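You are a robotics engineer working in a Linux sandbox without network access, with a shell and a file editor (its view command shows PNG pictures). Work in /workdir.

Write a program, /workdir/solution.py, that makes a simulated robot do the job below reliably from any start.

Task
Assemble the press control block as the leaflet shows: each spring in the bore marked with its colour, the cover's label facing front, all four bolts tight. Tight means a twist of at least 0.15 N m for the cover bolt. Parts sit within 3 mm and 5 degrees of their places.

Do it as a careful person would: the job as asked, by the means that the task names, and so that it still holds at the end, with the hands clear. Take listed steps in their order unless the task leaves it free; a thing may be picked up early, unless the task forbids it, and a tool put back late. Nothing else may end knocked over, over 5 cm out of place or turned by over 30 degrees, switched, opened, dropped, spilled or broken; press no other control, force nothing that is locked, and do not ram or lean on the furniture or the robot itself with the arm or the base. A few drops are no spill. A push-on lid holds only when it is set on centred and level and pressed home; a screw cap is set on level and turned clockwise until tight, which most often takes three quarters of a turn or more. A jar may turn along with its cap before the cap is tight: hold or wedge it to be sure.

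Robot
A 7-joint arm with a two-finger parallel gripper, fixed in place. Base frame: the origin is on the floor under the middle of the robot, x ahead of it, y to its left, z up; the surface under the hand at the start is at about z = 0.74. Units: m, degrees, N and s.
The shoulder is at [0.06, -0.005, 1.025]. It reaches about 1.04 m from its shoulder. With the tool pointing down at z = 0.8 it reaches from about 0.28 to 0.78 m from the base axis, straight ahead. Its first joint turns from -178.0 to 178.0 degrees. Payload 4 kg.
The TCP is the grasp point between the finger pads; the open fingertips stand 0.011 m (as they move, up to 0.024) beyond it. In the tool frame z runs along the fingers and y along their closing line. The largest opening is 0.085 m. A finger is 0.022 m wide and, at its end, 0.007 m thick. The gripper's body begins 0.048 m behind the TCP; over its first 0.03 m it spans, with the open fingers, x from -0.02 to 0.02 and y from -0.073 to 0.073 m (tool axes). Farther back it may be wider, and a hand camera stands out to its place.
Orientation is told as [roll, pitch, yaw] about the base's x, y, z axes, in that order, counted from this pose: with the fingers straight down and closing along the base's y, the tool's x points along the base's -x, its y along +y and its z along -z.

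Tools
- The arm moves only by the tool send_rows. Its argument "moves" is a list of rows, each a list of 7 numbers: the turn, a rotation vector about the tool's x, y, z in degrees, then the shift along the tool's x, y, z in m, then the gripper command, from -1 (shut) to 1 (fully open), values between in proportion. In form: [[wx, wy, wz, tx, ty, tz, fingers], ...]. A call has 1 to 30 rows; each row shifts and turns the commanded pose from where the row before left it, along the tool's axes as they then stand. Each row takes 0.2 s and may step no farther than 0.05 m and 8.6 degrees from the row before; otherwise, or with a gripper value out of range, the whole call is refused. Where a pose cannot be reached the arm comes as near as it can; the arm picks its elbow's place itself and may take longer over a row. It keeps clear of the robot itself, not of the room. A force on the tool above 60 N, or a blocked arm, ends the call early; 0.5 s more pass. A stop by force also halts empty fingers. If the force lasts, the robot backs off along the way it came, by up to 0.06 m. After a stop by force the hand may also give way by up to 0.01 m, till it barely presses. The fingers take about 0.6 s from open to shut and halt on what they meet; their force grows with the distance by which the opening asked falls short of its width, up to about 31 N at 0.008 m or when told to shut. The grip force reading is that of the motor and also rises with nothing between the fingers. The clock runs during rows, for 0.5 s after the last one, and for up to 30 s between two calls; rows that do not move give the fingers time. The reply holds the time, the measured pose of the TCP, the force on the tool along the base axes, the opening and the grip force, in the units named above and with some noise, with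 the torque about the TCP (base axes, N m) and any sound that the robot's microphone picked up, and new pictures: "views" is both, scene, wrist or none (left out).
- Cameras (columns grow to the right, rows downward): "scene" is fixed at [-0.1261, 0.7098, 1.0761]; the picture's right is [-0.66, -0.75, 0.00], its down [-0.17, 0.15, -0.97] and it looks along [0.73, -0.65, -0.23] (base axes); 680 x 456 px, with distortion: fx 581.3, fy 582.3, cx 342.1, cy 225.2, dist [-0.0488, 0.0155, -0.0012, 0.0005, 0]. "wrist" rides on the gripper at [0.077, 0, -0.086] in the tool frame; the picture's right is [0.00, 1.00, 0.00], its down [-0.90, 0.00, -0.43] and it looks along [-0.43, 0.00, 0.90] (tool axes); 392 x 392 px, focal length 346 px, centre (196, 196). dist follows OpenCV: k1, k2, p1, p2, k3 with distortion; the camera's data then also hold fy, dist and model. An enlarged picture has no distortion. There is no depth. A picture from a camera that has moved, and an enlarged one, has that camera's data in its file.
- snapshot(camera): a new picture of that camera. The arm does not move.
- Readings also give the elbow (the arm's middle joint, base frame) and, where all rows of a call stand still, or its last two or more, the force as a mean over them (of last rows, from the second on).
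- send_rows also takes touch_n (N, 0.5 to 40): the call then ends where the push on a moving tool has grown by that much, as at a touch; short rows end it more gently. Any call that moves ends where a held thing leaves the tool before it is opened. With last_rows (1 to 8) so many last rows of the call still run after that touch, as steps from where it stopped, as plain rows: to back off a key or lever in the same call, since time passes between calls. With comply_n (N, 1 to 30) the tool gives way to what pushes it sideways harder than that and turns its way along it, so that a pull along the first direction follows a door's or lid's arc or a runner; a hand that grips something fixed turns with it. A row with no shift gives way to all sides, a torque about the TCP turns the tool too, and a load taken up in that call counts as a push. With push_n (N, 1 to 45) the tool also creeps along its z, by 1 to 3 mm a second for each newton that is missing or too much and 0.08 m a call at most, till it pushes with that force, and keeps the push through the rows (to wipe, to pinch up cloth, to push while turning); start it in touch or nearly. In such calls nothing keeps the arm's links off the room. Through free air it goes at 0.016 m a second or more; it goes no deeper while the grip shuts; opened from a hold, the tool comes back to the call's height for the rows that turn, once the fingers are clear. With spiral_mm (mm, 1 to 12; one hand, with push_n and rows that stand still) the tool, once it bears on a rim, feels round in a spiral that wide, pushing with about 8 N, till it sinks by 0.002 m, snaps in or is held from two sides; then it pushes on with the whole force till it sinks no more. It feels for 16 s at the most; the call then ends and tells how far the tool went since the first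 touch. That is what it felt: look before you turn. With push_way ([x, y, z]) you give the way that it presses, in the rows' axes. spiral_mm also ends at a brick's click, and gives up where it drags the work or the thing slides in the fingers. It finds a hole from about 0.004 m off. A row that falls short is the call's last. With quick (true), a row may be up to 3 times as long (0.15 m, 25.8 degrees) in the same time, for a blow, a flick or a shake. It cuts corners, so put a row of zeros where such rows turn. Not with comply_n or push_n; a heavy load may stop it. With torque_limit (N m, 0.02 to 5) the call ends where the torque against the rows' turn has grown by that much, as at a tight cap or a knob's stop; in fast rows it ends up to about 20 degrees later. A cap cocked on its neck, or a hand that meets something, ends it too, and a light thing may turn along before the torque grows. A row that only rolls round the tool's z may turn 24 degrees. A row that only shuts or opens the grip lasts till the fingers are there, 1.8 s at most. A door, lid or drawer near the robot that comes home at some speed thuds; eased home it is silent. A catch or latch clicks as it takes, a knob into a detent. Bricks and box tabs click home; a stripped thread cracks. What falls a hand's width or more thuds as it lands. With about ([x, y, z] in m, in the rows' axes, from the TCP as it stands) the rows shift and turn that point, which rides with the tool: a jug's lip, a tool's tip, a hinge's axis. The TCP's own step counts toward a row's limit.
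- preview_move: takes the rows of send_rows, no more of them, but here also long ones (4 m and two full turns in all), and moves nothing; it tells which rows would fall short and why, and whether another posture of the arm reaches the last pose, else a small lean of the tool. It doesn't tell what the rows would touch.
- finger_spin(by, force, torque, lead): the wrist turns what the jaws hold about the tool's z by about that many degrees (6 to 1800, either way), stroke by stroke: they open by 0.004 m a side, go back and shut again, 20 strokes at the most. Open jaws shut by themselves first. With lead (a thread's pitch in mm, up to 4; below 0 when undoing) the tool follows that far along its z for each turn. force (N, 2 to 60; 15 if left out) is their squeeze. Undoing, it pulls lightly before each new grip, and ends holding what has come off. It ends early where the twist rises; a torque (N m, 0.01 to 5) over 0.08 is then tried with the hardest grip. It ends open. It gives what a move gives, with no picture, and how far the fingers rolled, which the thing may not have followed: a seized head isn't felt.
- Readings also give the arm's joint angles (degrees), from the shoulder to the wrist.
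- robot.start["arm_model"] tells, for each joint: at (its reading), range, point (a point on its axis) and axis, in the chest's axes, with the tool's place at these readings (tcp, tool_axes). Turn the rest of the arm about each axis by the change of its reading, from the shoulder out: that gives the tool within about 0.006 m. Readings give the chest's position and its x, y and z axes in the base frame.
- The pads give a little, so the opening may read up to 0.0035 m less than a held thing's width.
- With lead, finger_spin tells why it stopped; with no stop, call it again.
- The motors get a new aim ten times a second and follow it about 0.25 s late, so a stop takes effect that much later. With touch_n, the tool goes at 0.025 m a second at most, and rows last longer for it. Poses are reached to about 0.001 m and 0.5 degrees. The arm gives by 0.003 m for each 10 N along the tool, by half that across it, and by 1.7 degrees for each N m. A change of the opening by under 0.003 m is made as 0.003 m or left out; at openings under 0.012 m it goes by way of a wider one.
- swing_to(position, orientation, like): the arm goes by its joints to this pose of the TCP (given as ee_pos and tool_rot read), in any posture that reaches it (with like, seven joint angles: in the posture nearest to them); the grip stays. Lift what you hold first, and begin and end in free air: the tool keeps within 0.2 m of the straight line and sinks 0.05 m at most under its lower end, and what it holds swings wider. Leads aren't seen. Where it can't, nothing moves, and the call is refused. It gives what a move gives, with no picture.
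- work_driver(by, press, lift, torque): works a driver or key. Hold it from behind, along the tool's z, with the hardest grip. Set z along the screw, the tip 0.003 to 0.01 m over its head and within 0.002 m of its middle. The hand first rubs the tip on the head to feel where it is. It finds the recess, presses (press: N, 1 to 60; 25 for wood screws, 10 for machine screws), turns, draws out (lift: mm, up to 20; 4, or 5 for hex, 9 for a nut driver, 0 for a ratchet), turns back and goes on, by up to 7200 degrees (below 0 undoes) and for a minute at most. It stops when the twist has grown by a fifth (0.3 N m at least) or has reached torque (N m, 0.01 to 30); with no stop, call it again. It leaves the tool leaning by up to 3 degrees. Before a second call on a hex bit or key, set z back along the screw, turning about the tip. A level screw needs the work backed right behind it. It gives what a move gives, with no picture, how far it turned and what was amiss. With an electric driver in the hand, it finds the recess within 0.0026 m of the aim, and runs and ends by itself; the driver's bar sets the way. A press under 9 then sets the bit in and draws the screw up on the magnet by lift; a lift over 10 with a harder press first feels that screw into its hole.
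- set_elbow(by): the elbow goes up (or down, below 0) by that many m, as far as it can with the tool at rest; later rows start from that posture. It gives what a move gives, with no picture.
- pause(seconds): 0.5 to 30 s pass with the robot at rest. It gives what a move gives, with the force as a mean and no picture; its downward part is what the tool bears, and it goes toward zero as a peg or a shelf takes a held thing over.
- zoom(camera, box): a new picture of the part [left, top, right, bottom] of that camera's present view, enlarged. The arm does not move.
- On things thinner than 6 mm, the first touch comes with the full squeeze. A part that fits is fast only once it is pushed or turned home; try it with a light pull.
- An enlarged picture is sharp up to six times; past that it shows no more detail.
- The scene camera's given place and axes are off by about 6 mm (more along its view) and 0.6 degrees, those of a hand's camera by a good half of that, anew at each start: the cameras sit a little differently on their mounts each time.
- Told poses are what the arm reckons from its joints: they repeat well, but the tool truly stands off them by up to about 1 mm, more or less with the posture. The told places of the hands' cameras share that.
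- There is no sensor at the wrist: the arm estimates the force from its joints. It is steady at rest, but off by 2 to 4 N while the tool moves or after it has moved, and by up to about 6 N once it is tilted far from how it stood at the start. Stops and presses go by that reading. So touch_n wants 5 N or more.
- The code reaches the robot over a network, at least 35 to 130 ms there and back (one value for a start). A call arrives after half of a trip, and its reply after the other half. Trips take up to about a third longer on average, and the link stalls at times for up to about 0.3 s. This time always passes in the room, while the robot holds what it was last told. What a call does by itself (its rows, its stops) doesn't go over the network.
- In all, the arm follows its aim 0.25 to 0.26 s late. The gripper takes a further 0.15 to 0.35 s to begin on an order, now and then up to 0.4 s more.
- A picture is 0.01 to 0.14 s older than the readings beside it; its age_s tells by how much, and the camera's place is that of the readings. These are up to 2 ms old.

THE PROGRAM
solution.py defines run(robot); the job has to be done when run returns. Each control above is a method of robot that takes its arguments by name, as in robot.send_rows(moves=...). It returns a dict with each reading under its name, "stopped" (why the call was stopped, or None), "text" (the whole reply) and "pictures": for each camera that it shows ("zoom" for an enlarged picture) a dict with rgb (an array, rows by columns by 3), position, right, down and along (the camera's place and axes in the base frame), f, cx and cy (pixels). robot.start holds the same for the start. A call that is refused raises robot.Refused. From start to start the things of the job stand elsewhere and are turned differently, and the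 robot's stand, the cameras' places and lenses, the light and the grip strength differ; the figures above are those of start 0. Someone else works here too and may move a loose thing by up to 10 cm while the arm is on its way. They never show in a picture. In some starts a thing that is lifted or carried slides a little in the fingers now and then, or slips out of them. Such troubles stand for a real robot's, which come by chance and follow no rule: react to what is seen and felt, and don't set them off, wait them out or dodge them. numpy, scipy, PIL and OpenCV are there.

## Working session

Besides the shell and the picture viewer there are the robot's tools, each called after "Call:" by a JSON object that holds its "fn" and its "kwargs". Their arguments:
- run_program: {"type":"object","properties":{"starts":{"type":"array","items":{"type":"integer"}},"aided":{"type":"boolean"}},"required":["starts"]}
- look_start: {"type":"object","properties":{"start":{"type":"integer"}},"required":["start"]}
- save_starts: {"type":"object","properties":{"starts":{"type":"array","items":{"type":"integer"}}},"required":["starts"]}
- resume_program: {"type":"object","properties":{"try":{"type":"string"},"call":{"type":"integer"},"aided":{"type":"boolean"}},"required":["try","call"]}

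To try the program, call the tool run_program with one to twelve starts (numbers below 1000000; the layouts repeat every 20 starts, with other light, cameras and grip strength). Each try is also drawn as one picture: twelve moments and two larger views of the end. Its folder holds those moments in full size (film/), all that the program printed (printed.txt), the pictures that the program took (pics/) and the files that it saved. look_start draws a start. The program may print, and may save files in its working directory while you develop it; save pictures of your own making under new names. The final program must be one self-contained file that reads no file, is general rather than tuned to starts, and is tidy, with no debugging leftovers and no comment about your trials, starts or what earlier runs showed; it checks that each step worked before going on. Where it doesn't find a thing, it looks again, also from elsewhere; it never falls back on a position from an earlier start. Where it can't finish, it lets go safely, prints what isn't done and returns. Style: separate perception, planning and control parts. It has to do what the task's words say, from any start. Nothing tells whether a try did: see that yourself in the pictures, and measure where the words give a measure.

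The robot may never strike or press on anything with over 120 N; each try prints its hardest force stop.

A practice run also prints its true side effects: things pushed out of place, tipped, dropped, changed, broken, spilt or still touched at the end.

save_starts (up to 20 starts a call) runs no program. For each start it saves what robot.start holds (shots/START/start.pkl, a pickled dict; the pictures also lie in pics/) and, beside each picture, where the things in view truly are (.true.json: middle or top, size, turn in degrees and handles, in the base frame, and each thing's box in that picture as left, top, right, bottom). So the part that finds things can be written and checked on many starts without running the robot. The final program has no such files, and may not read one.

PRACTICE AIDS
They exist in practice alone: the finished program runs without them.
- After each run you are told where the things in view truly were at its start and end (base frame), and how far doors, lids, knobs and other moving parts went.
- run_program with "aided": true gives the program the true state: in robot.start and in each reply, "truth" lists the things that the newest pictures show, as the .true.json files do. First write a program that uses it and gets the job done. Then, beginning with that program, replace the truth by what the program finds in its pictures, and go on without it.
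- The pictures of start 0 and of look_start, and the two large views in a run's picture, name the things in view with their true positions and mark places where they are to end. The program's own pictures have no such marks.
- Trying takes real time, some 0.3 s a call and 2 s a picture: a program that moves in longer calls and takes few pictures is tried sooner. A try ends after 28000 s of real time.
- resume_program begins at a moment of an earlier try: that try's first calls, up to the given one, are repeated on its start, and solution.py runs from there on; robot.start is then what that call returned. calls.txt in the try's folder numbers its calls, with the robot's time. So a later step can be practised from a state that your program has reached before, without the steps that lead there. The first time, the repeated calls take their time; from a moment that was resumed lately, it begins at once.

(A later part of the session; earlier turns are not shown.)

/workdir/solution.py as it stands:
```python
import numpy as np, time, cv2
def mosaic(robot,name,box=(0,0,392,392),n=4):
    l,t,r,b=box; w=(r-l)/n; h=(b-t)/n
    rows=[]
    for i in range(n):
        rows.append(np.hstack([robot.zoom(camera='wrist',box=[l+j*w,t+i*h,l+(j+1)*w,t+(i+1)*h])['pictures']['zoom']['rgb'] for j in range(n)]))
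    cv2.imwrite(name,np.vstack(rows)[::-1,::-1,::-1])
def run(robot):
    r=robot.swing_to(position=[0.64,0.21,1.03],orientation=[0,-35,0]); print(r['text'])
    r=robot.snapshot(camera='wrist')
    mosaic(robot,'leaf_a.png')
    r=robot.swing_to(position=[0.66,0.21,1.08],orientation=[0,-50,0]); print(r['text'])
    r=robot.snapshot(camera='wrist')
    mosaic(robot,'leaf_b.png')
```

View /workdir/runs/004_start0/leaf_b.png

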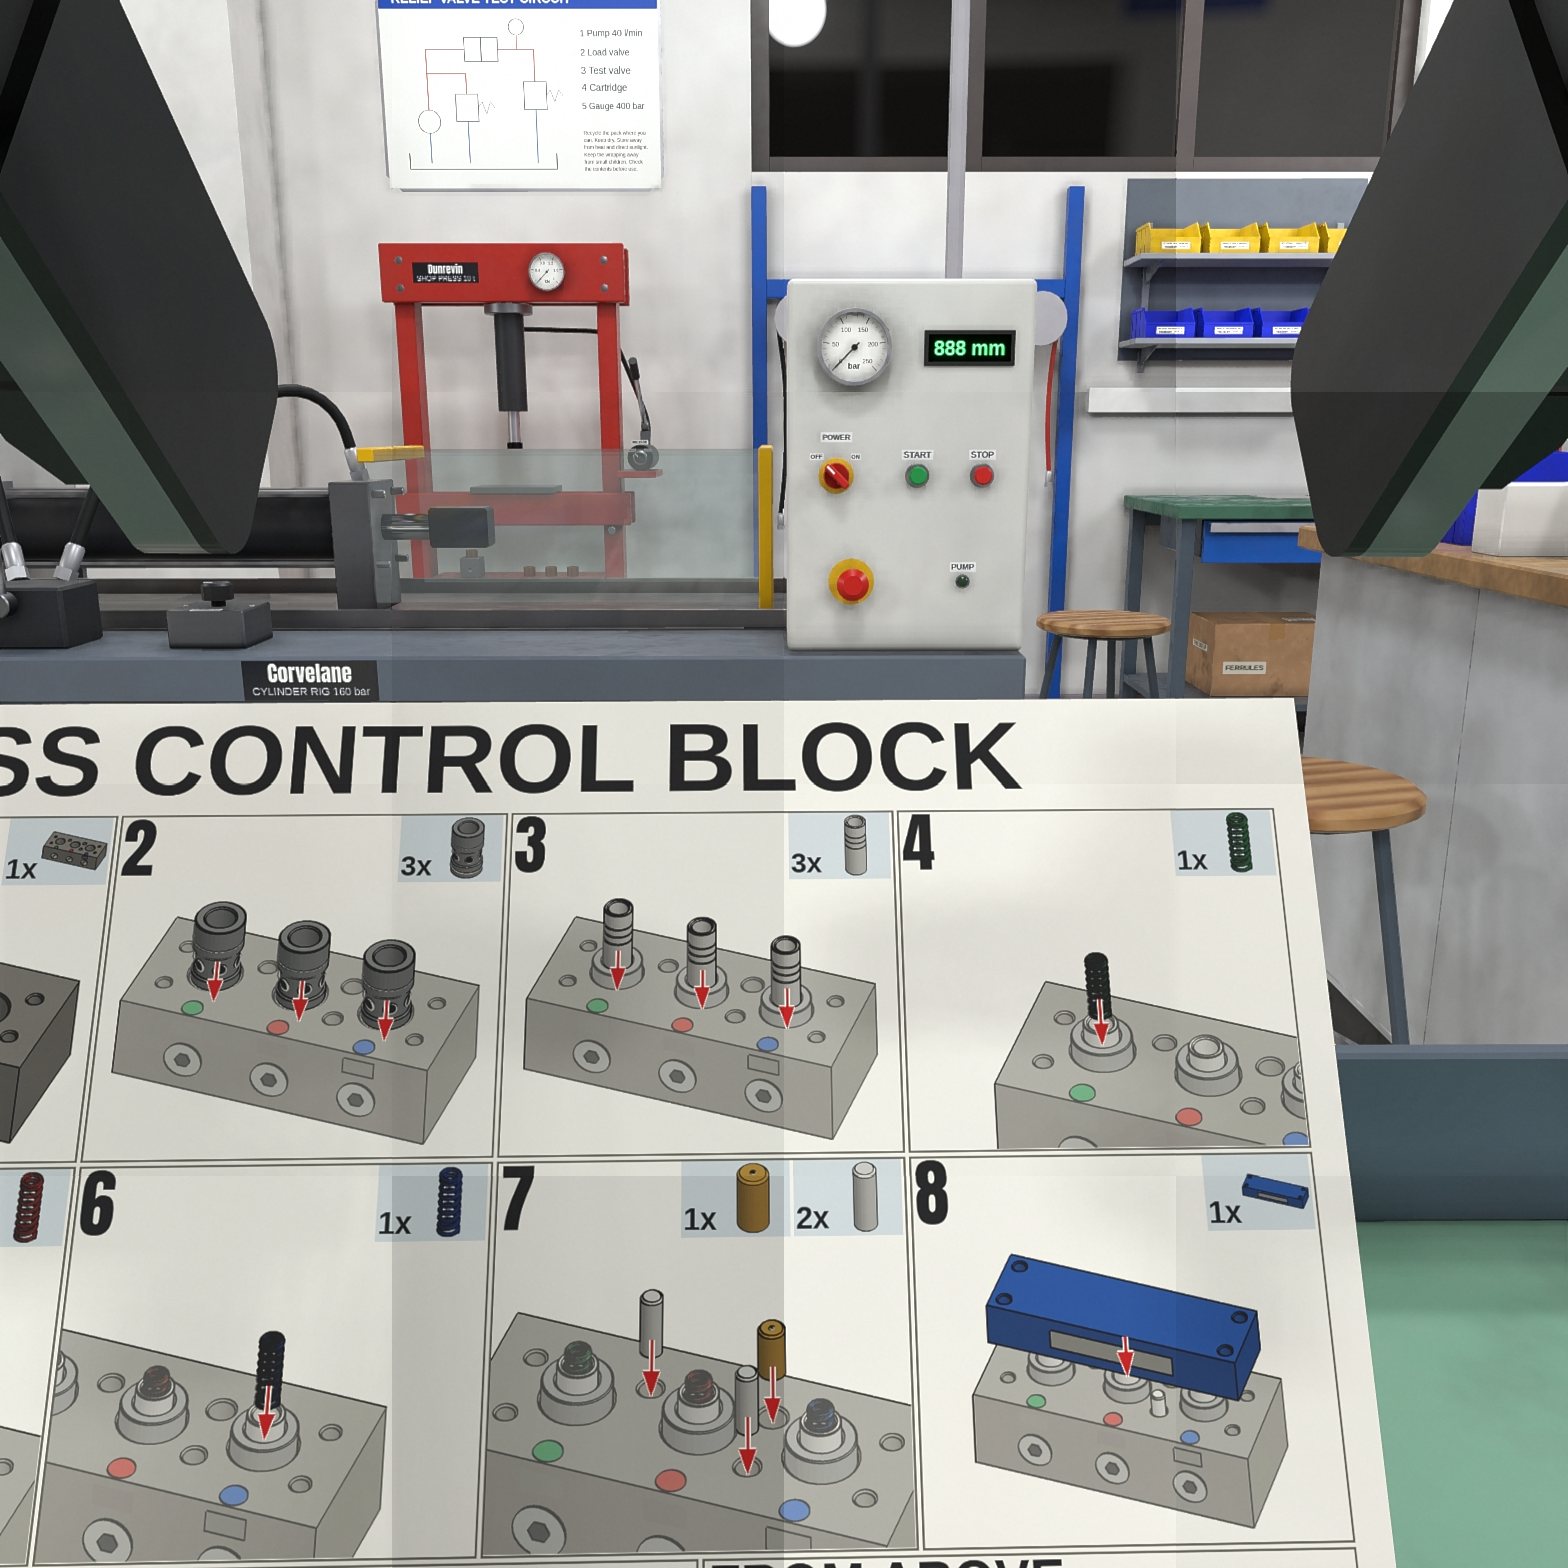

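View /workdir/runs/004_start0/leaf_a.png

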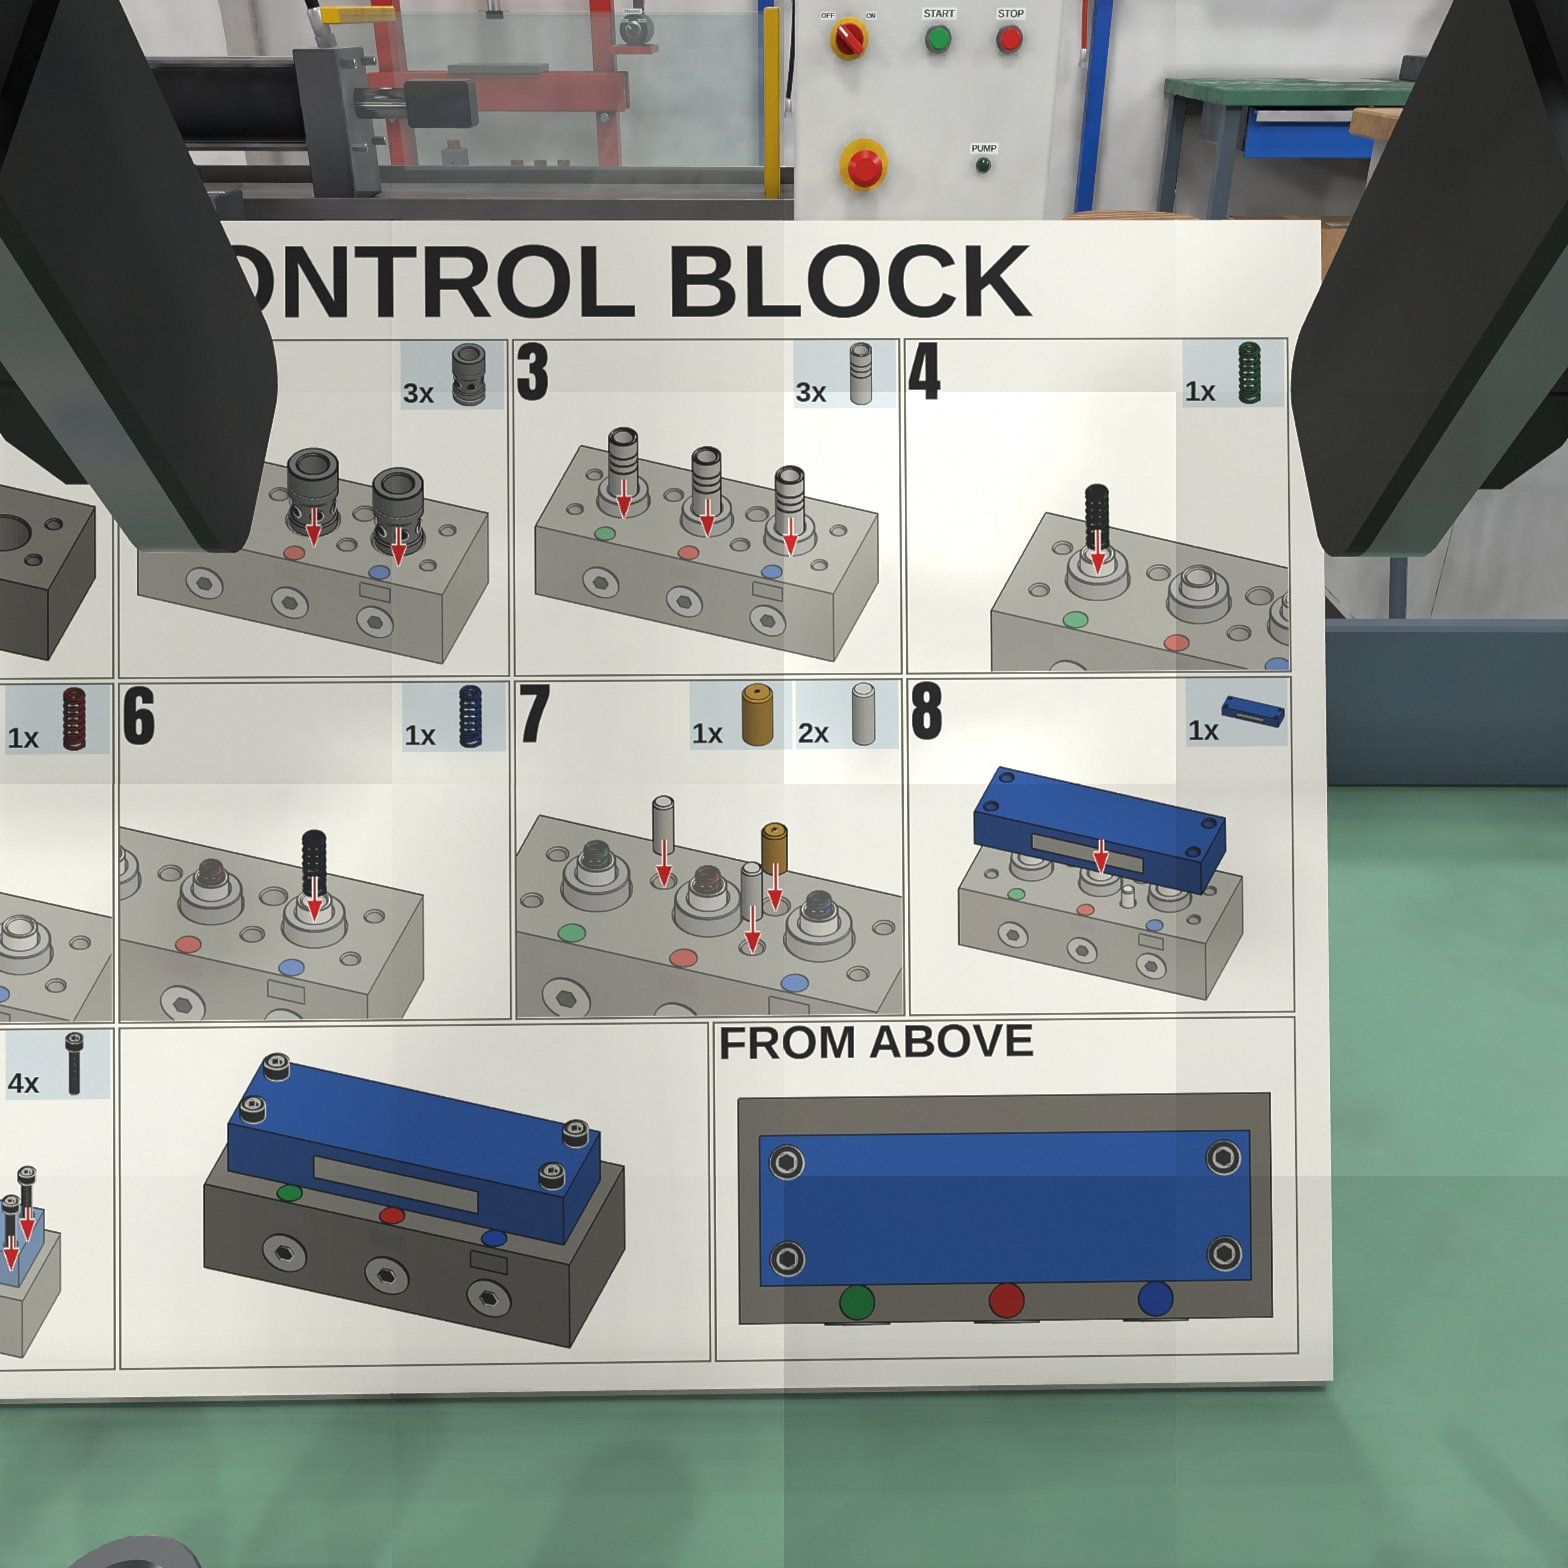

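```bash
cd /workdir; cat > dev/xlib.py <<'E'
import numpy as np, time, cv2, pickle
from scipy.spatial.transform import Rotation as Rot
R0=np.diag([-1.,1,-1])
def rpy2R(a): return Rot.from_euler('xyz',a,degrees=True).as_matrix()@R0
def R2rpy(R): return Rot.from_matrix(R@R0).as_euler('xyz',degrees=True)
def toolR(yaw,tilt=0): return rpy2R([0,tilt,yaw])
CAM=np.array([0.077,0,-0.086])
class X:
    def __init__(s,robot):
        s.r=robot; s.g=1.; s.upd(robot.start); s.log=[]; s.t0=time.time()
    def upd(s,r):
        s.last=r; s.p=np.array(r['ee_pos']); s.R=rpy2R(r['tool_rot']); return r
    def brief(s,tag=''):
        r=s.last; print(tag,'t',r['time'],'real %.0f'%(time.time()-s.t0),r['ee_pos'],r['tool_rot'],'F',r['ft_force'],'w',r['grip_width'],r['gripper_force'],'q',r['joint angles'],r['stopped'])
    def rows(s,p,R,step=0.045,n=1):
        rv=Rot.from_matrix(s.R.T@R).as_rotvec(degrees=True); d=np.array(p)-s.p
        n=max(n,int(np.ceil(max(np.linalg.norm(rv)/8.4,np.linalg.norm(d)/step))))
        out=[];Rc=s.R.copy()
        for i in range(n):
            out.append([*(rv/n),*(Rc.T@d/n),s.g]); Rc=Rc@Rot.from_rotvec(rv/n,degrees=True).as_matrix()
        return [[float(v) for v in r] for r in out]
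    def go(s,p,R=None,step=0.045,**k):
        R=s.R if R is None else R
        rows=s.rows(p,R,step)
        for i in range(0,len(rows),30): s.upd(s.r.send_rows(moves=rows[i:i+30],**k))
        return s.last
    def swing(s,p,R,like=None):
        k={} if like is None else dict(like=like)
        return s.upd(s.r.swing_to(position=[float(v) for v in p],orientation=[float(v) for v in R2rpy(R)],**k))
    def grip(s,w):
        s.g=float(np.clip(w/0.0425-1,-1,1)); return s.upd(s.r.send_rows(moves=[[0,0,0,0,0,0,s.g]]))
    def snap(s,tag='',cam='wrist',box=None):
        r=s.r.snapshot(camera=cam) if box is None else s.r.zoom(camera=cam,box=[float(v) for v in box])
        pic=list(r['pictures'].values())[0]
        s.log.append(dict(tag=tag,pic=pic,p=s.p.copy(),R=s.R.copy(),q=s.last['joint angles'],w=s.last['grip_width'],truth=r.get('truth')))
        return pic
    def mosaic(s,name,box=(0,0,392,392),n=2,cam='wrist'):
        l,t,r,b=box; w=(r-l)/n; h=(b-t)/n
        rows=[np.hstack([s.snap(name,cam,[l+j*w,t+i*h,l+(j+1)*w,t+(i+1)*h])['rgb'] for j in range(n)]) for i in range(n)]
        cv2.imwrite(name+'.png',np.vstack(rows)[...,::-1])
    def save(s): pickle.dump(s.log,open('log.pkl','wb'))
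def proj(pic,P):
    d=np.asarray(P)-pic['position']; z=d@pic['along']
    return np.stack([pic['f']*(d@pic['right'])/z+pic['cx'],pic['f']*(d@pic['down'])/z+pic['cy']],-1)
E
cat dev/xlib.py > solution.py; cat >> solution.py <<'E'
def run(robot):
    x=X(robot)
    x.swing([0.66,0.33,0.96],toolR(0,-35)); x.brief()
    x.mosaic('leaf',n=2); x.brief()
    x.go([0.55,0.2,1.0],toolR(30,0)); x.brief()
    c=np.array([0.62,0.14,0.80])
    for yaw in (60,90,135,180,225,270,300):
        R=toolR(yaw,0); along=R@np.array([-0.43,0,0.903])
        cam=c-along*0.26-0*R[:,0]
        x.go(cam-R@CAM,R); x.brief(yaw)
        x.snap('blk%d'%yaw)
        if yaw in (90,180,270): x.mosaic('blk%d'%yaw,box=(46,46,346,346),n=3)
    R=toolR(180,25.4); x.go(x.p+[0,0,.02],toolR(200,0))
    x.go(np.array([0.62,0.14,1.02])-R@CAM,R); x.brief()
    x.snap('top'); x.mosaic('top',box=(16,16,376,376),n=3)
    x.save()
E
```

```text
(no output)
```

Call:
{"fn": "run_program", "kwargs": {"starts": [0], "aided": true}}

```text
start 0: the program ran to its end; ended at 34 s after 59 calls; force stops 0; side effects: none; picture: runs/005_start0/film.png
truly, at the start (base frame, m): valve cage middle [0.666, 0.271, 0.767], turned -66.0 degrees; hollow poppet middle [0.434, 0.325, 0.767], turned -10.0 degrees; green poppet spring middle [0.605, 0.335, 0.766], turned -90.0 degrees; valve cage middle [0.682, 0.334, 0.767], turned 115.0 degrees; hollow poppet middle [0.68, 0.412, 0.767], turned -100.0 degrees; red poppet spring middle [0.605, 0.427, 0.766], turned -90.0 degrees; valve cage middle [0.359, 0.377, 0.767], turned 57.0 degrees; hollow poppet middle [0.453, 0.199, 0.767], turned -92.0 degrees; blue poppet spring middle [0.605, 0.381, 0.766], turned -90.0 degrees; dowel pin middle [0.717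, 0.024, 0.755], turned -172.0 degrees; dowel pin middle [0.711, -0.098, 0.755], turned -154.0 degrees; brass orifice middle [0.513, 0.109, 0.752], turned 154.0 degrees; blue control cover middle [0.492, -0.079, 0.756], turned 47.0 degrees; cover bolt middle [0.625, -0.16, 0.771], turned -90.0 degrees; cover bolt middle [0.625, -0.202, 0.771], turned -90.0 degrees; cover bolt middle [0.625, -0.244, 0.771], turned -90.0 degrees
truly, at the end (base frame, m): valve cage middle [0.666, 0.271, 0.767], turned -66.0 degrees; hollow poppet middle [0.434, 0.325, 0.767], turned -10.0 degrees; green poppet spring middle [0.605, 0.335, 0.766], turned -90.0 degrees; valve cage middle [0.682, 0.334, 0.767], turned 115.0 degrees; hollow poppet middle [0.68, 0.412, 0.767], turned -100.0 degrees; red poppet spring middle [0.605, 0.427, 0.766], turned -90.0 degrees; valve cage middle [0.359, 0.377, 0.767], turned 57.0 degrees; hollow poppet middle [0.453, 0.199, 0.767], turned -92.0 degrees; blue poppet spring middle [0.605, 0.381, 0.766], turned -90.0 degrees; dowel pin middle [0.717, 0.024, 0.755], turned -172.0 degrees; dowel pin middle [0.711, -0.098, 0.755], turned -154.0 degrees; brass orifice middle [0.513, 0.109, 0.752], turned 154.0 degrees; blue control cover middle [0.492, -0.079, 0.756], turned 47.0 degrees; cover bolt middle [0.625, -0.16, 0.771], turned -90.0 degrees; cover bolt middle [0.625, -0.202, 0.771], turned -90.0 degrees; cover bolt middle [0.625, -0.244, 0.771], turned -90.0 degrees
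 t 13.6 real 6 [0.6599, 0.3301, 0.9602] [0.1, -35.0, 0.1] F [-0.6, 2.0, -1.7] w 0.0852 0.0 q [22.3, 40.9, -28.0, 79.0, 57.2, 48.5, 106.1] None
 t 13.6 real 9 [0.6599, 0.3301, 0.9602] [0.1, -35.0, 0.1] F [-0.6, 2.0, -1.7] w 0.0852 0.0 q [22.3, 40.9, -28.0, 79.0, 57.2, 48.5, 106.1] None
 t 15.8 real 10 [0.5495, 0.2005, 1.0001] [0.1, -0.3, 30.0] F [0.0, 0.6, -0.8] w 0.0852 0.1 q [-6.7, 44.6, -61.8, 70.2, 38.4, 85.6, 160.4] None
60 t 18.2 real 12 [0.5939, 0.1234, 0.9568] [0.1, 0.5, 54.7] F [-0.6, 2.9, 0.6] w 0.0852 0.0 q [-14.0, 78.0, -114.7, 69.8, 86.4, 117.5, 175.4] None
90 t 19.0 real 13 [0.5934, 0.1224, 0.9571] [0.1, 0.4, 54.6] F [-0.6, 3.1, 0.2] w 0.0852 0.0 q [-14.2, 78.0, -114.7, 70.0, 86.3, 117.5, 175.3] None
135 t 20.4 real 19 [0.5924, 0.1228, 0.9565] [0.1, 0.5, 55.1] F [-0.4, 3.6, 0.3] w 0.0852 0.0 q [-14.2, 78.1, -114.7, 70.2, 86.2, 117.5, 175.6] None
180 t 21.2 real 21 [0.5924, 0.1228, 0.9567] [0.1, 0.4, 55.1] F [-0.3, 3.7, 0.3] w 0.0852 0.1 q [-14.2, 78.0, -114.7, 70.2, 86.2, 117.5, 175.6] None
225 t 22.7 real 27 [0.5917, 0.1232, 0.9557] [0.0, -0.1, 55.6] F [-0.2, 3.0, 0.0] w 0.0852 0.1 q [-14.6, 78.2, -114.9, 71.1, 86.2, 117.1, 175.6] None
270 t 26.9 real 30 [0.6195, 0.1747, 0.9488] [-0.2, -0.3, -90.3] F [-1.2, 2.1, -0.5] w 0.0852 0.1 q [-8.6, 61.5, -77.5, 60.5, 59.4, 94.4, 39.9] None
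300 t 28.9 real 37 [0.6023, 0.1699, 0.9482] [0.5, -0.2, -59.9] F [-0.9, 1.5, 0.6] w 0.0852 0.1 q [-11.8, 62.5, -83.1, 66.6, 62.4, 94.6, 65.8] None
 t 33.4 real 41 [0.5873, 0.1394, 0.9095] [0.1, 25.2, 180.0] F [-0.9, 2.0, 1.6] w 0.0852 0.1 q [-14.8, 37.3, -52.3, 104.7, 64.7, 44.0, -71.9] None
```

View /workdir/runs/005_start0/top.png

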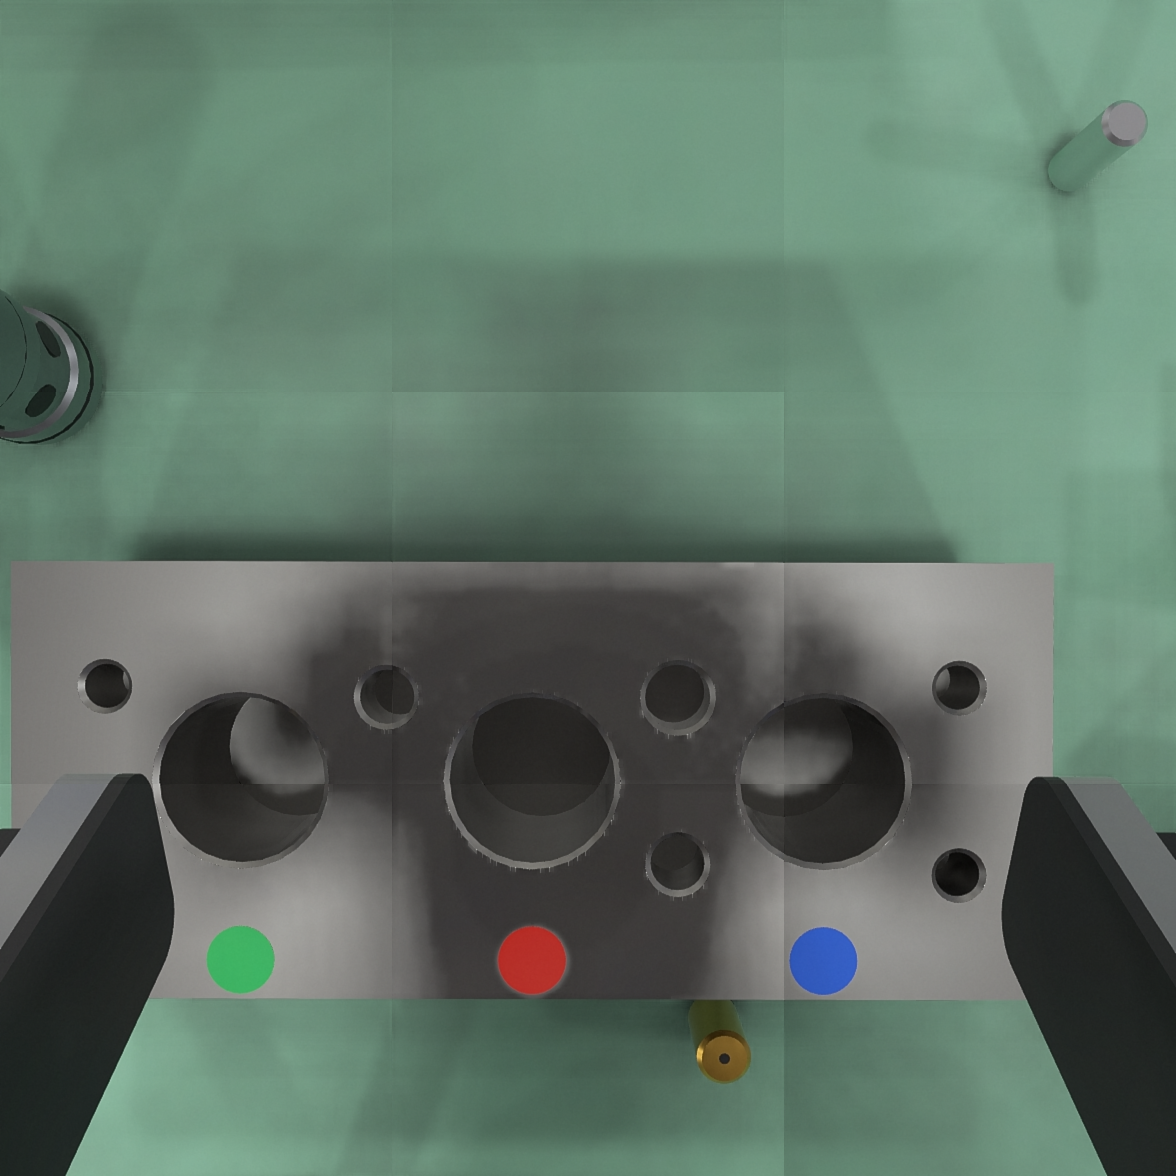

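```bash
cd /workdir; python3 -c "
import cv2
a=cv2.imread('runs/005_start0/leaf.png')[::-1,::-1]
b=cv2.imread('runs/005_start0/blk270.png')
cv2.imwrite('dev/t.png',cv2.hconcat([a.copy(),cv2.resize(b,(784,784),interpolation=cv2.INTER_AREA)]))"
```

```text
(no output)
```

View /workdir/dev/t.png

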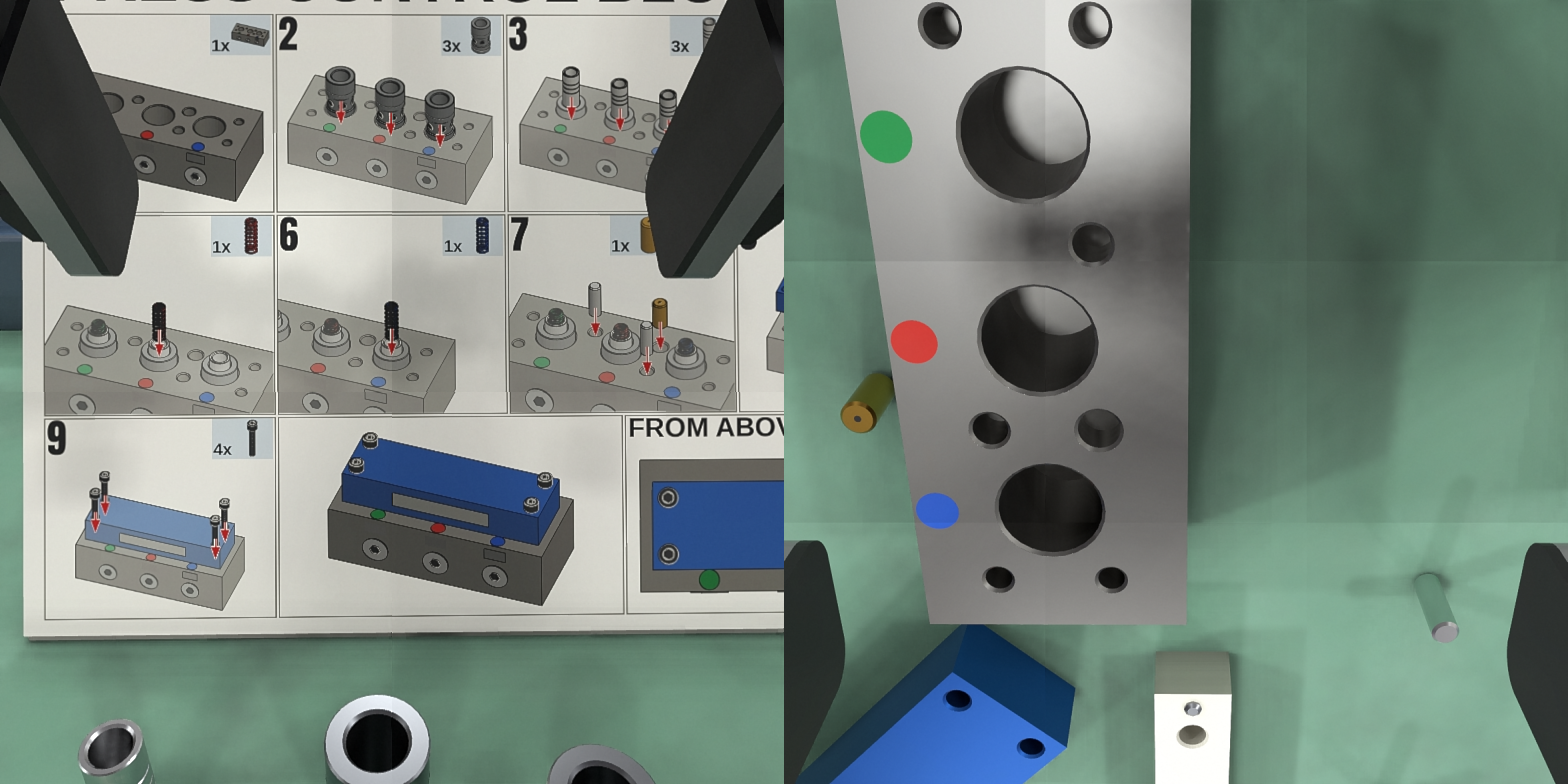

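```bash
cd /workdir; cat > dev/geo1.py <<'E'
import pickle, numpy as np, cv2, sys
sys.path.insert(0,'dev')
from xlib import *
from scipy.optimize import least_squares
L=pickle.load(open('runs/005_start0/log.pkl','rb'))
def dots(pic):
    a=cv2.GaussianBlur(pic['rgb'].astype(np.float32),(0,0),0.8); r,g,b=a[...,0],a[...,1],a[...,2]
    out={}
    for n,sc in (('g',(g-np.maximum(r,b))/(g+20)),('r',(r-np.maximum(g,b))/(r+20)),('b',(b-np.maximum(r,g))/(b+20))):
        m=(sc>0.25).astype(np.uint8)
        k,lab,st,ce=cv2.connectedComponentsWithStats(m)
        for i in range(1,k):
            x,y,w,h,A=st[i]
            if A<60 or x<2 or y<2 or x+w>390 or y+h>390: continue
            d=np.array([(ce[i][0]+.5-pic['cx'])/pic['f'],(ce[i][1]+.5-pic['cy'])/pic['f'],1])@np.array([pic['right'],pic['down'],pic['along']])
            P=pic['position']+d*(0.79-pic['position'][2])/d[2]
            if np.linalg.norm(P[:2]-{'g':[.585,.2],'r':[.585,.146],'b':[.585,.09]}[n])<0.02 and A/(w*h)>0.65: out[n]=ce[i]+.5
    return out
obs=[]
for e in L:
    if e['tag']=='leaf': continue
    for n,uv in dots(e['pic']).items(): obs.append((e,n,uv))
print(len(obs))
def corr(e,x):
    p=dict(e['pic']); M=np.array([p['right'],p['down'],p['along']]).T
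    p['position']=p['position']+M@x[:3]; M=M@Rot.from_rotvec(x[3:6]).as_matrix()
    p['right'],p['down'],p['along']=M.T; return p
def res(x):
    c=x[6:9];yaw=x[9];s=x[10];u=np.array([-np.sin(yaw),np.cos(yaw),0])
    out=[]
    for e,n,uv in obs:
        p=corr(e,x); P=c+u*s*{'g':1,'r':0,'b':-1}[n]
        out+=list((proj(p,P)-uv)/p['f']*np.linalg.norm(P-p['position'])*1000/0.2)
    return np.r_[out,x[:3]/0.003,x[3:6]/0.006]
s=least_squares(res,np.r_[np.zeros(6),.585,.146,.79,0,.056],x_scale=0.001)
print(np.round(s.x[:3]*1000,2),np.degrees(s.x[3:6]),s.x[6:]); print(np.round(s.fun[:-6].reshape(-1,2).T*.2,2))
print(np.sqrt(np.diag(np.linalg.inv(s.jac.T@s.jac)))*1000)
x=s.x
# rectify
u=np.array([-np.sin(x[9]),np.cos(x[9]),0]); v=np.array([np.cos(x[9]),np.sin(x[9]),0])
S=7
A,B=np.meshgrid(np.arange(-110*S,110*S)/S/1000,np.arange(-15*S,85*S)/S/1000)
P=x[6:9]+A[...,None]*u+B[...,None]*v
ims=[]
for tag in ('top','blk270'):
    acc=np.zeros(A.shape+(3,),np.uint8)
    for e in L:
        if e['tag']==tag:
            q=(proj(corr(e,x),P)-.5).astype(np.float32)
            im=cv2.remap(e['pic']['rgb'],q[...,0],q[...,1],cv2.INTER_LINEAR,borderMode=cv2.BORDER_REPLICATE)
            ok=(q>=-.5).all(-1)&(q<=391.5).all(-1); acc[ok]=im[ok]
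    ims.append(acc)
np.save('dev/rect.npy',np.array(ims))
cv2.imwrite('dev/t.png',np.vstack(ims)[...,::-1])
E
python3 dev/geo1.py
```

```text
0
[0. 0. 0.] [0. 0. 0.] [0.585 0.146 0.79  0.    0.056]
[]Traceback (most recent call last):
  File "/workdir/dev/geo1.py", line 37, in <module>
    print(np.sqrt(np.diag(np.linalg.inv(s.jac.T@s.jac)))*1000)
                          ~~~~~~~~~~~~~^^^^^^^^^^^^^^^
    ainv = _umath_linalg.inv(a, signature=signature)
    raise LinAlgError("Singular matrix")
numpy.linalg.LinAlgError: Singular matrix
```

View /workdir/dev/t.png

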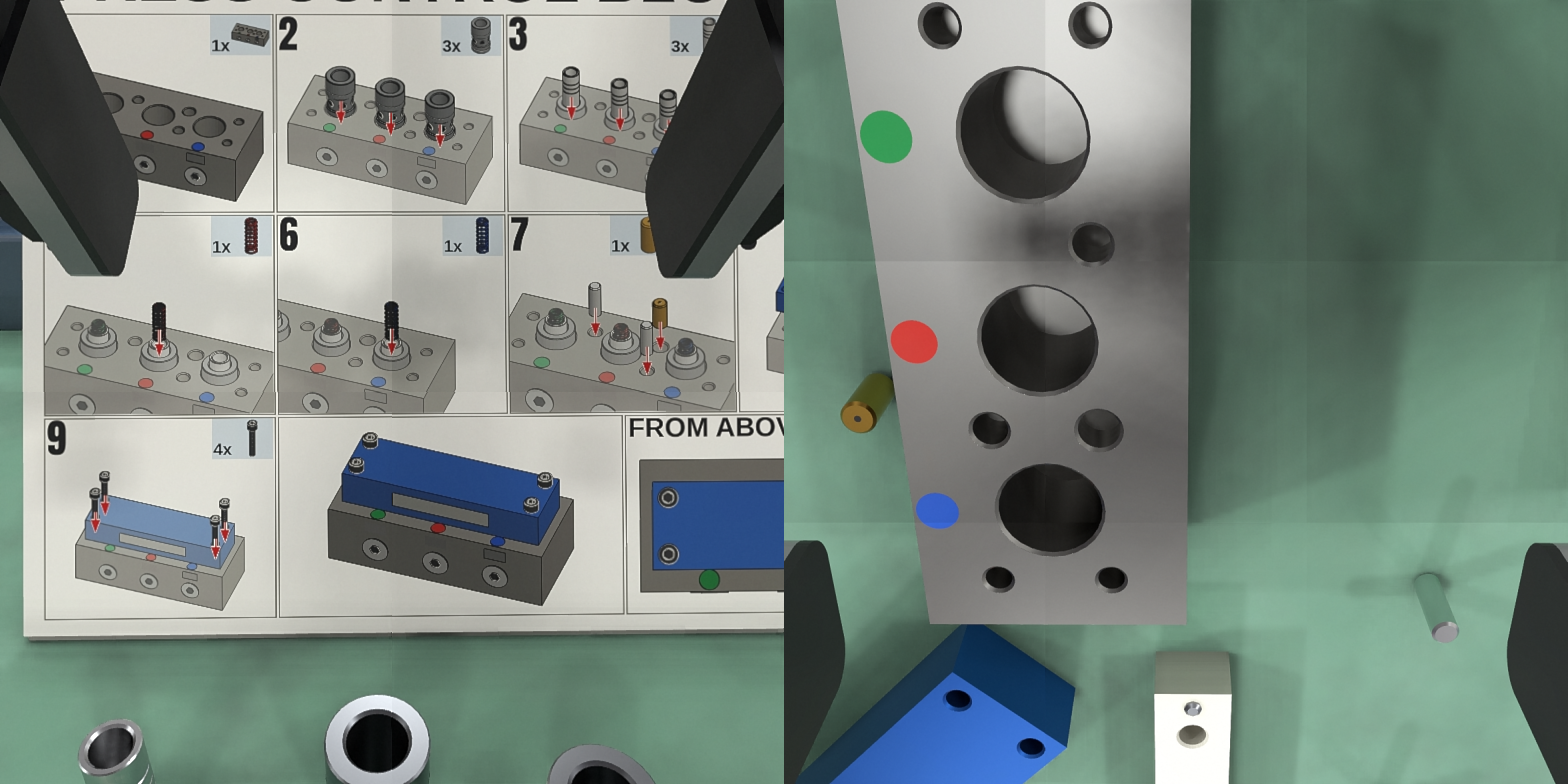

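```bash
cd /workdir; sed -i "s/\[.585,.2\]/[.545,.21]/; s/\[.585,.146\]/[.545,.15]/; s/\[.585,.09\]/[.545,.09]/; s/np.zeros(6),.585,.146/np.zeros(6),.545,.15/" dev/geo1.py; python3 dev/geo1.py
```

```text
33
[-0.1   1.11  5.39] [-0.13522755 -0.00712632  0.01901761] [ 0.54506437  0.1499449   0.79501725 -0.0032195   0.05676136]
[[-0.04  0.03 -0.02 -0.04  0.05 -0.04  0.12  0.13 -0.11 -0.14 -0.15 -0.08
  -0.1  -0.08 -0.1  -0.02  0.11  0.26  0.19  0.04  0.   -0.03 -0.03 -0.05
   0.04  0.03  0.05  0.08  0.04 -0.13  0.11  0.01 -0.14]
 [-0.19 -0.34 -0.3   0.15 -0.08 -0.03  0.06 -0.03  0.06 -0.06 -0.01  0.09
  -0.01  0.08  0.13  0.13  0.18  0.06  0.1   0.   -0.03  0.09  0.04  0.14
  -0.11 -0.13  0.07 -0.05  0.05 -0.13  0.02  0.05 -0.  ]]
[0.44924904 0.81658075 1.46350955 3.40249335 1.8796969  4.88542351
 0.51755092 0.36973984 0.58343882 4.97258662 0.42433421]
```

View /workdir/dev/t.png

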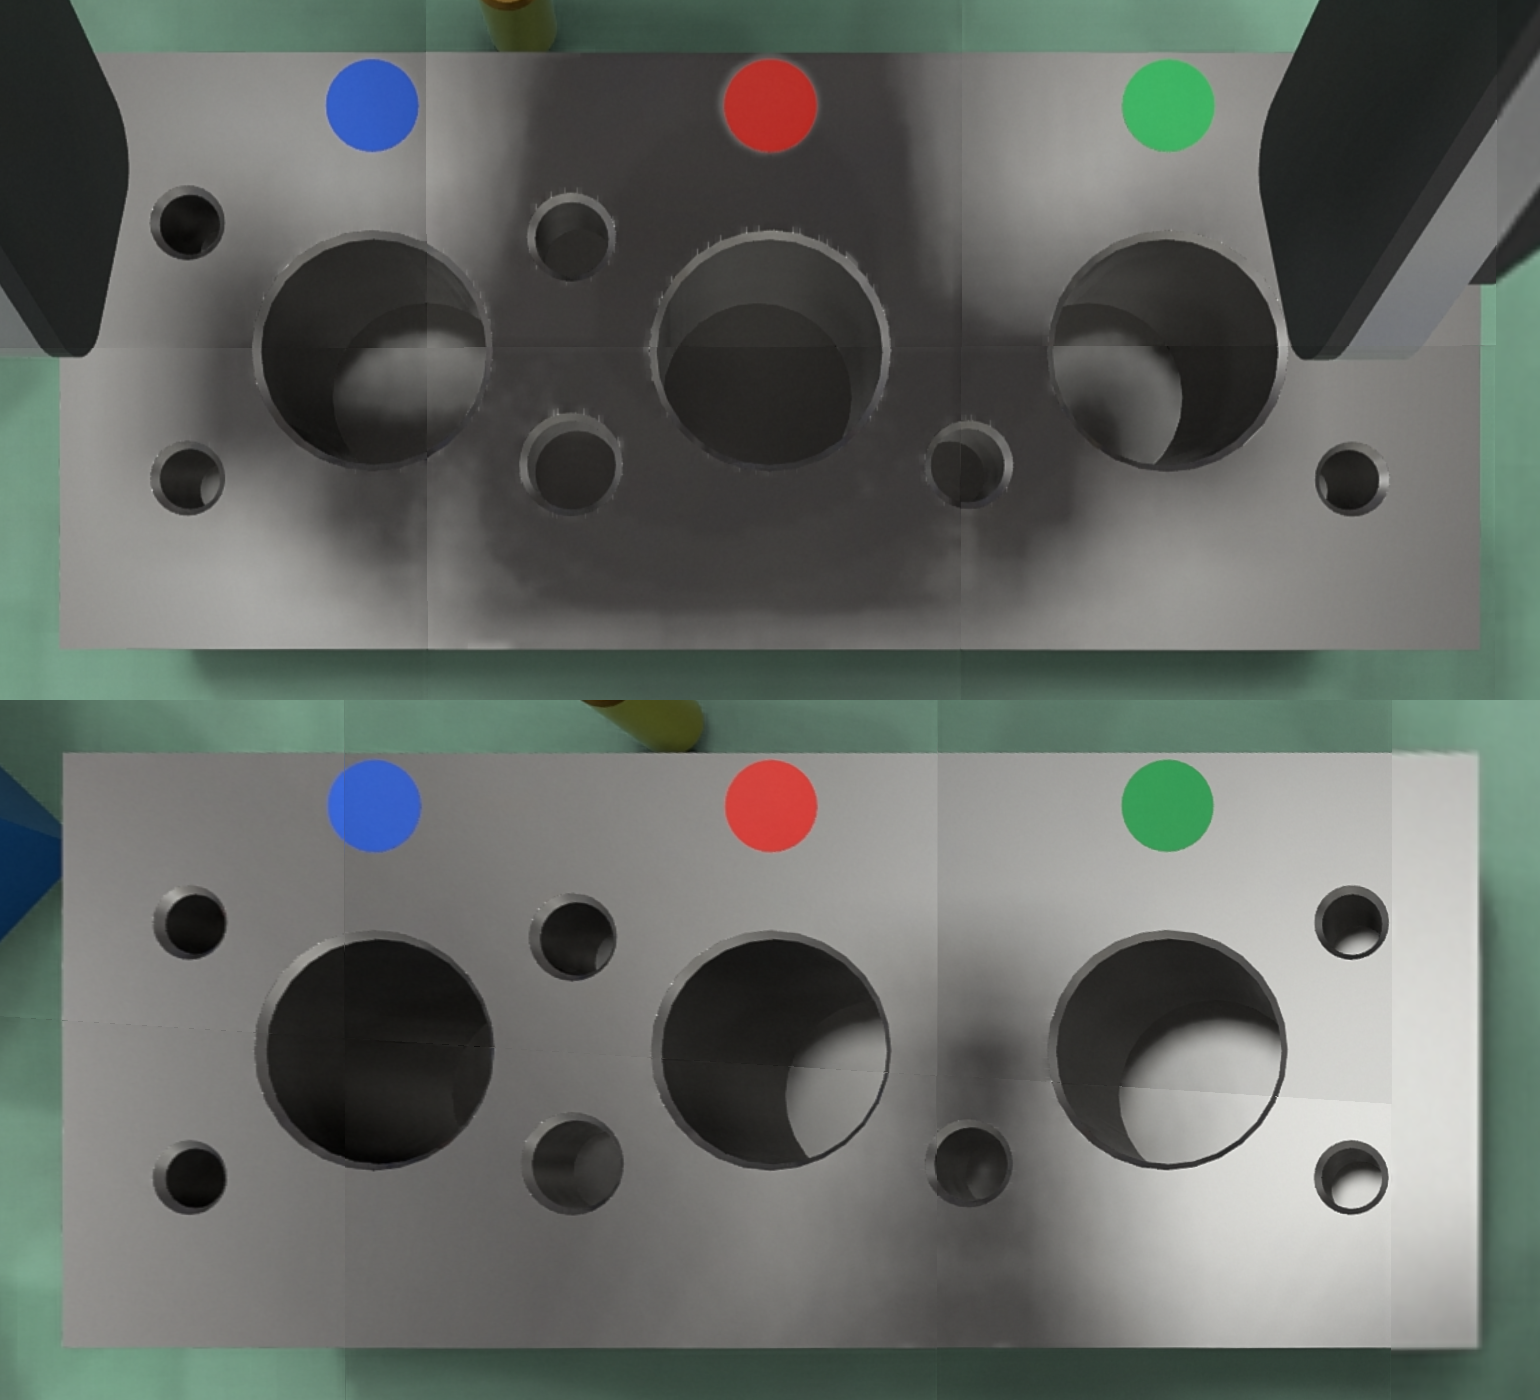

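```bash
cd /workdir
cat >> dev/xlib.py <<'E'
def wrap(a): return (a+180)%360-180
def az(p): return np.degrees(np.arctan2(p[1],p[0]-0.06))
def tip(w): return np.interp(w,[0,.02,.04,.06,.085],[.024,.0235,.0215,.018,.011])
class Y(X):
    def __init__(s,robot):
        super().__init__(robot)
        q=robot.start['joint angles']; yaw=robot.start['tool_rot'][2]
        rel=wrap(yaw-az(s.p)-180)
        if abs(rel-q[6])>180: rel+=360*np.sign(q[6])
        s.psi=az(s.p)+rel+180; s.tau=0.
    def to(s,p,psi=None,tau=None,step=0.048,**k):
        p=np.array(p,float)
        psi=s.psi if psi is None else az(p)+180+wrap(psi-az(p)-180); tau=s.tau if tau is None else tau
        n=max(1,int(np.ceil(max(np.hypot(psi-s.psi,tau-s.tau)/7.8,np.linalg.norm(p-s.p)/step))))
        rows=[];pc,Rc=s.p,s.R
        for i in range(1,n+1):
            t=i/n;pn=s.p+(p-s.p)*t;Rn=toolR(s.psi+(psi-s.psi)*t,s.tau+(tau-s.tau)*t)
            rows.append([float(v) for v in (*Rot.from_matrix(Rc.T@Rn).as_rotvec(degrees=True),*(Rc.T@(pn-pc)),s.g)]);pc,Rc=pn,Rn
        for i in range(0,n,30): s.upd(s.r.send_rows(moves=rows[i:i+30],**k))
        s.psi,s.tau=psi,tau
        return s.last
    def box(s,P,half):
        R=s.R; c=s.p+R@CAM; pic=dict(position=c,right=R[:,1],down=R@[-.903,0,-.4293],along=R@[-.4293,0,.903],f=345.5,cx=196,cy=196)
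        u=proj(pic,P); h=min(196,max(33,345.5*half/((np.array(P)-c)@pic['along'])))
        u=np.clip(u,h,392-h); return [u[0]-h,u[1]-h,u[0]+h,u[1]+h]
    def zoom(s,tag,P,half): return s.snap(tag,box=s.box(P,half))
E
cat dev/xlib.py > solution.py; cat >> solution.py <<'E'
def run(robot):
    x=Y(robot); T=robot.start['truth']
    B=np.array([0.58,0.15,0.795])
    def get(n): return sorted([np.array(t['centre']) for t in T if n in t['name']],key=lambda c:c[0])
    x.to([0.5,0.1,0.95],180,0); x.brief('home')
    def do(name,c,h,d,dep,hole,psi,psi2,pushz):
        top=c+[0,0,h/2]; g=top+[0,0,tip(d)-dep]
        x.g=(d+0.025)/0.0425-1
        x.to([*x.p[:2],0.92]); x.to([*g[:2],0.92],psi,0); x.to(g+[0,0,0.06]); x.brief(name+' pre')
        x.zoom(name+'_pre',c,0.04)
        x.to(g,touch_n=8); x.brief(' at'); x.grip(0); x.brief(' shut')
        off=x.p[2]-(c[2]-h/2)
        x.to(g+[0,0,0.1]); x.zoom(name+'_hand',x.p-[0,0,0.03],0.035)
        x.to([*x.p[:2],0.92]); H=B+[*hole,0]
        x.to([*H[:2],0.92],psi2); x.to([*H[:2],H[2]+off+pushz+0.01]); x.to([*H[:2],H[2]+off+pushz+0.01]); x.brief(' hover')
        x.zoom(name+'_hover',H+[0,0,0.015],0.05)
        r=x.to([*H[:2],H[2]+tip(d)+pushz+0.002],touch_n=8); x.brief(' in'); print('   bottom at',x.p[2]-off-H[2], r['text'].split('\n')[-1][:200] if 'chest axes' not in r['text'].split('\n')[-1] else '')
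        x.grip(d+0.012); x.to(x.p+[0,0,0.05]); x.zoom(name+'_done',H,0.05)
        print('   truth',[(t['centre'],t['tilt']) for t in x.log[-1]['truth'] if name[:3] in t['name']])
    for i,c in enumerate(get('cage')): do('cage%d'%i,c,.054,.031,.016,(0,.056*(1-i)),[180,270,270][i],90,0)
    x.save()
E
```

```text
(no output)
```

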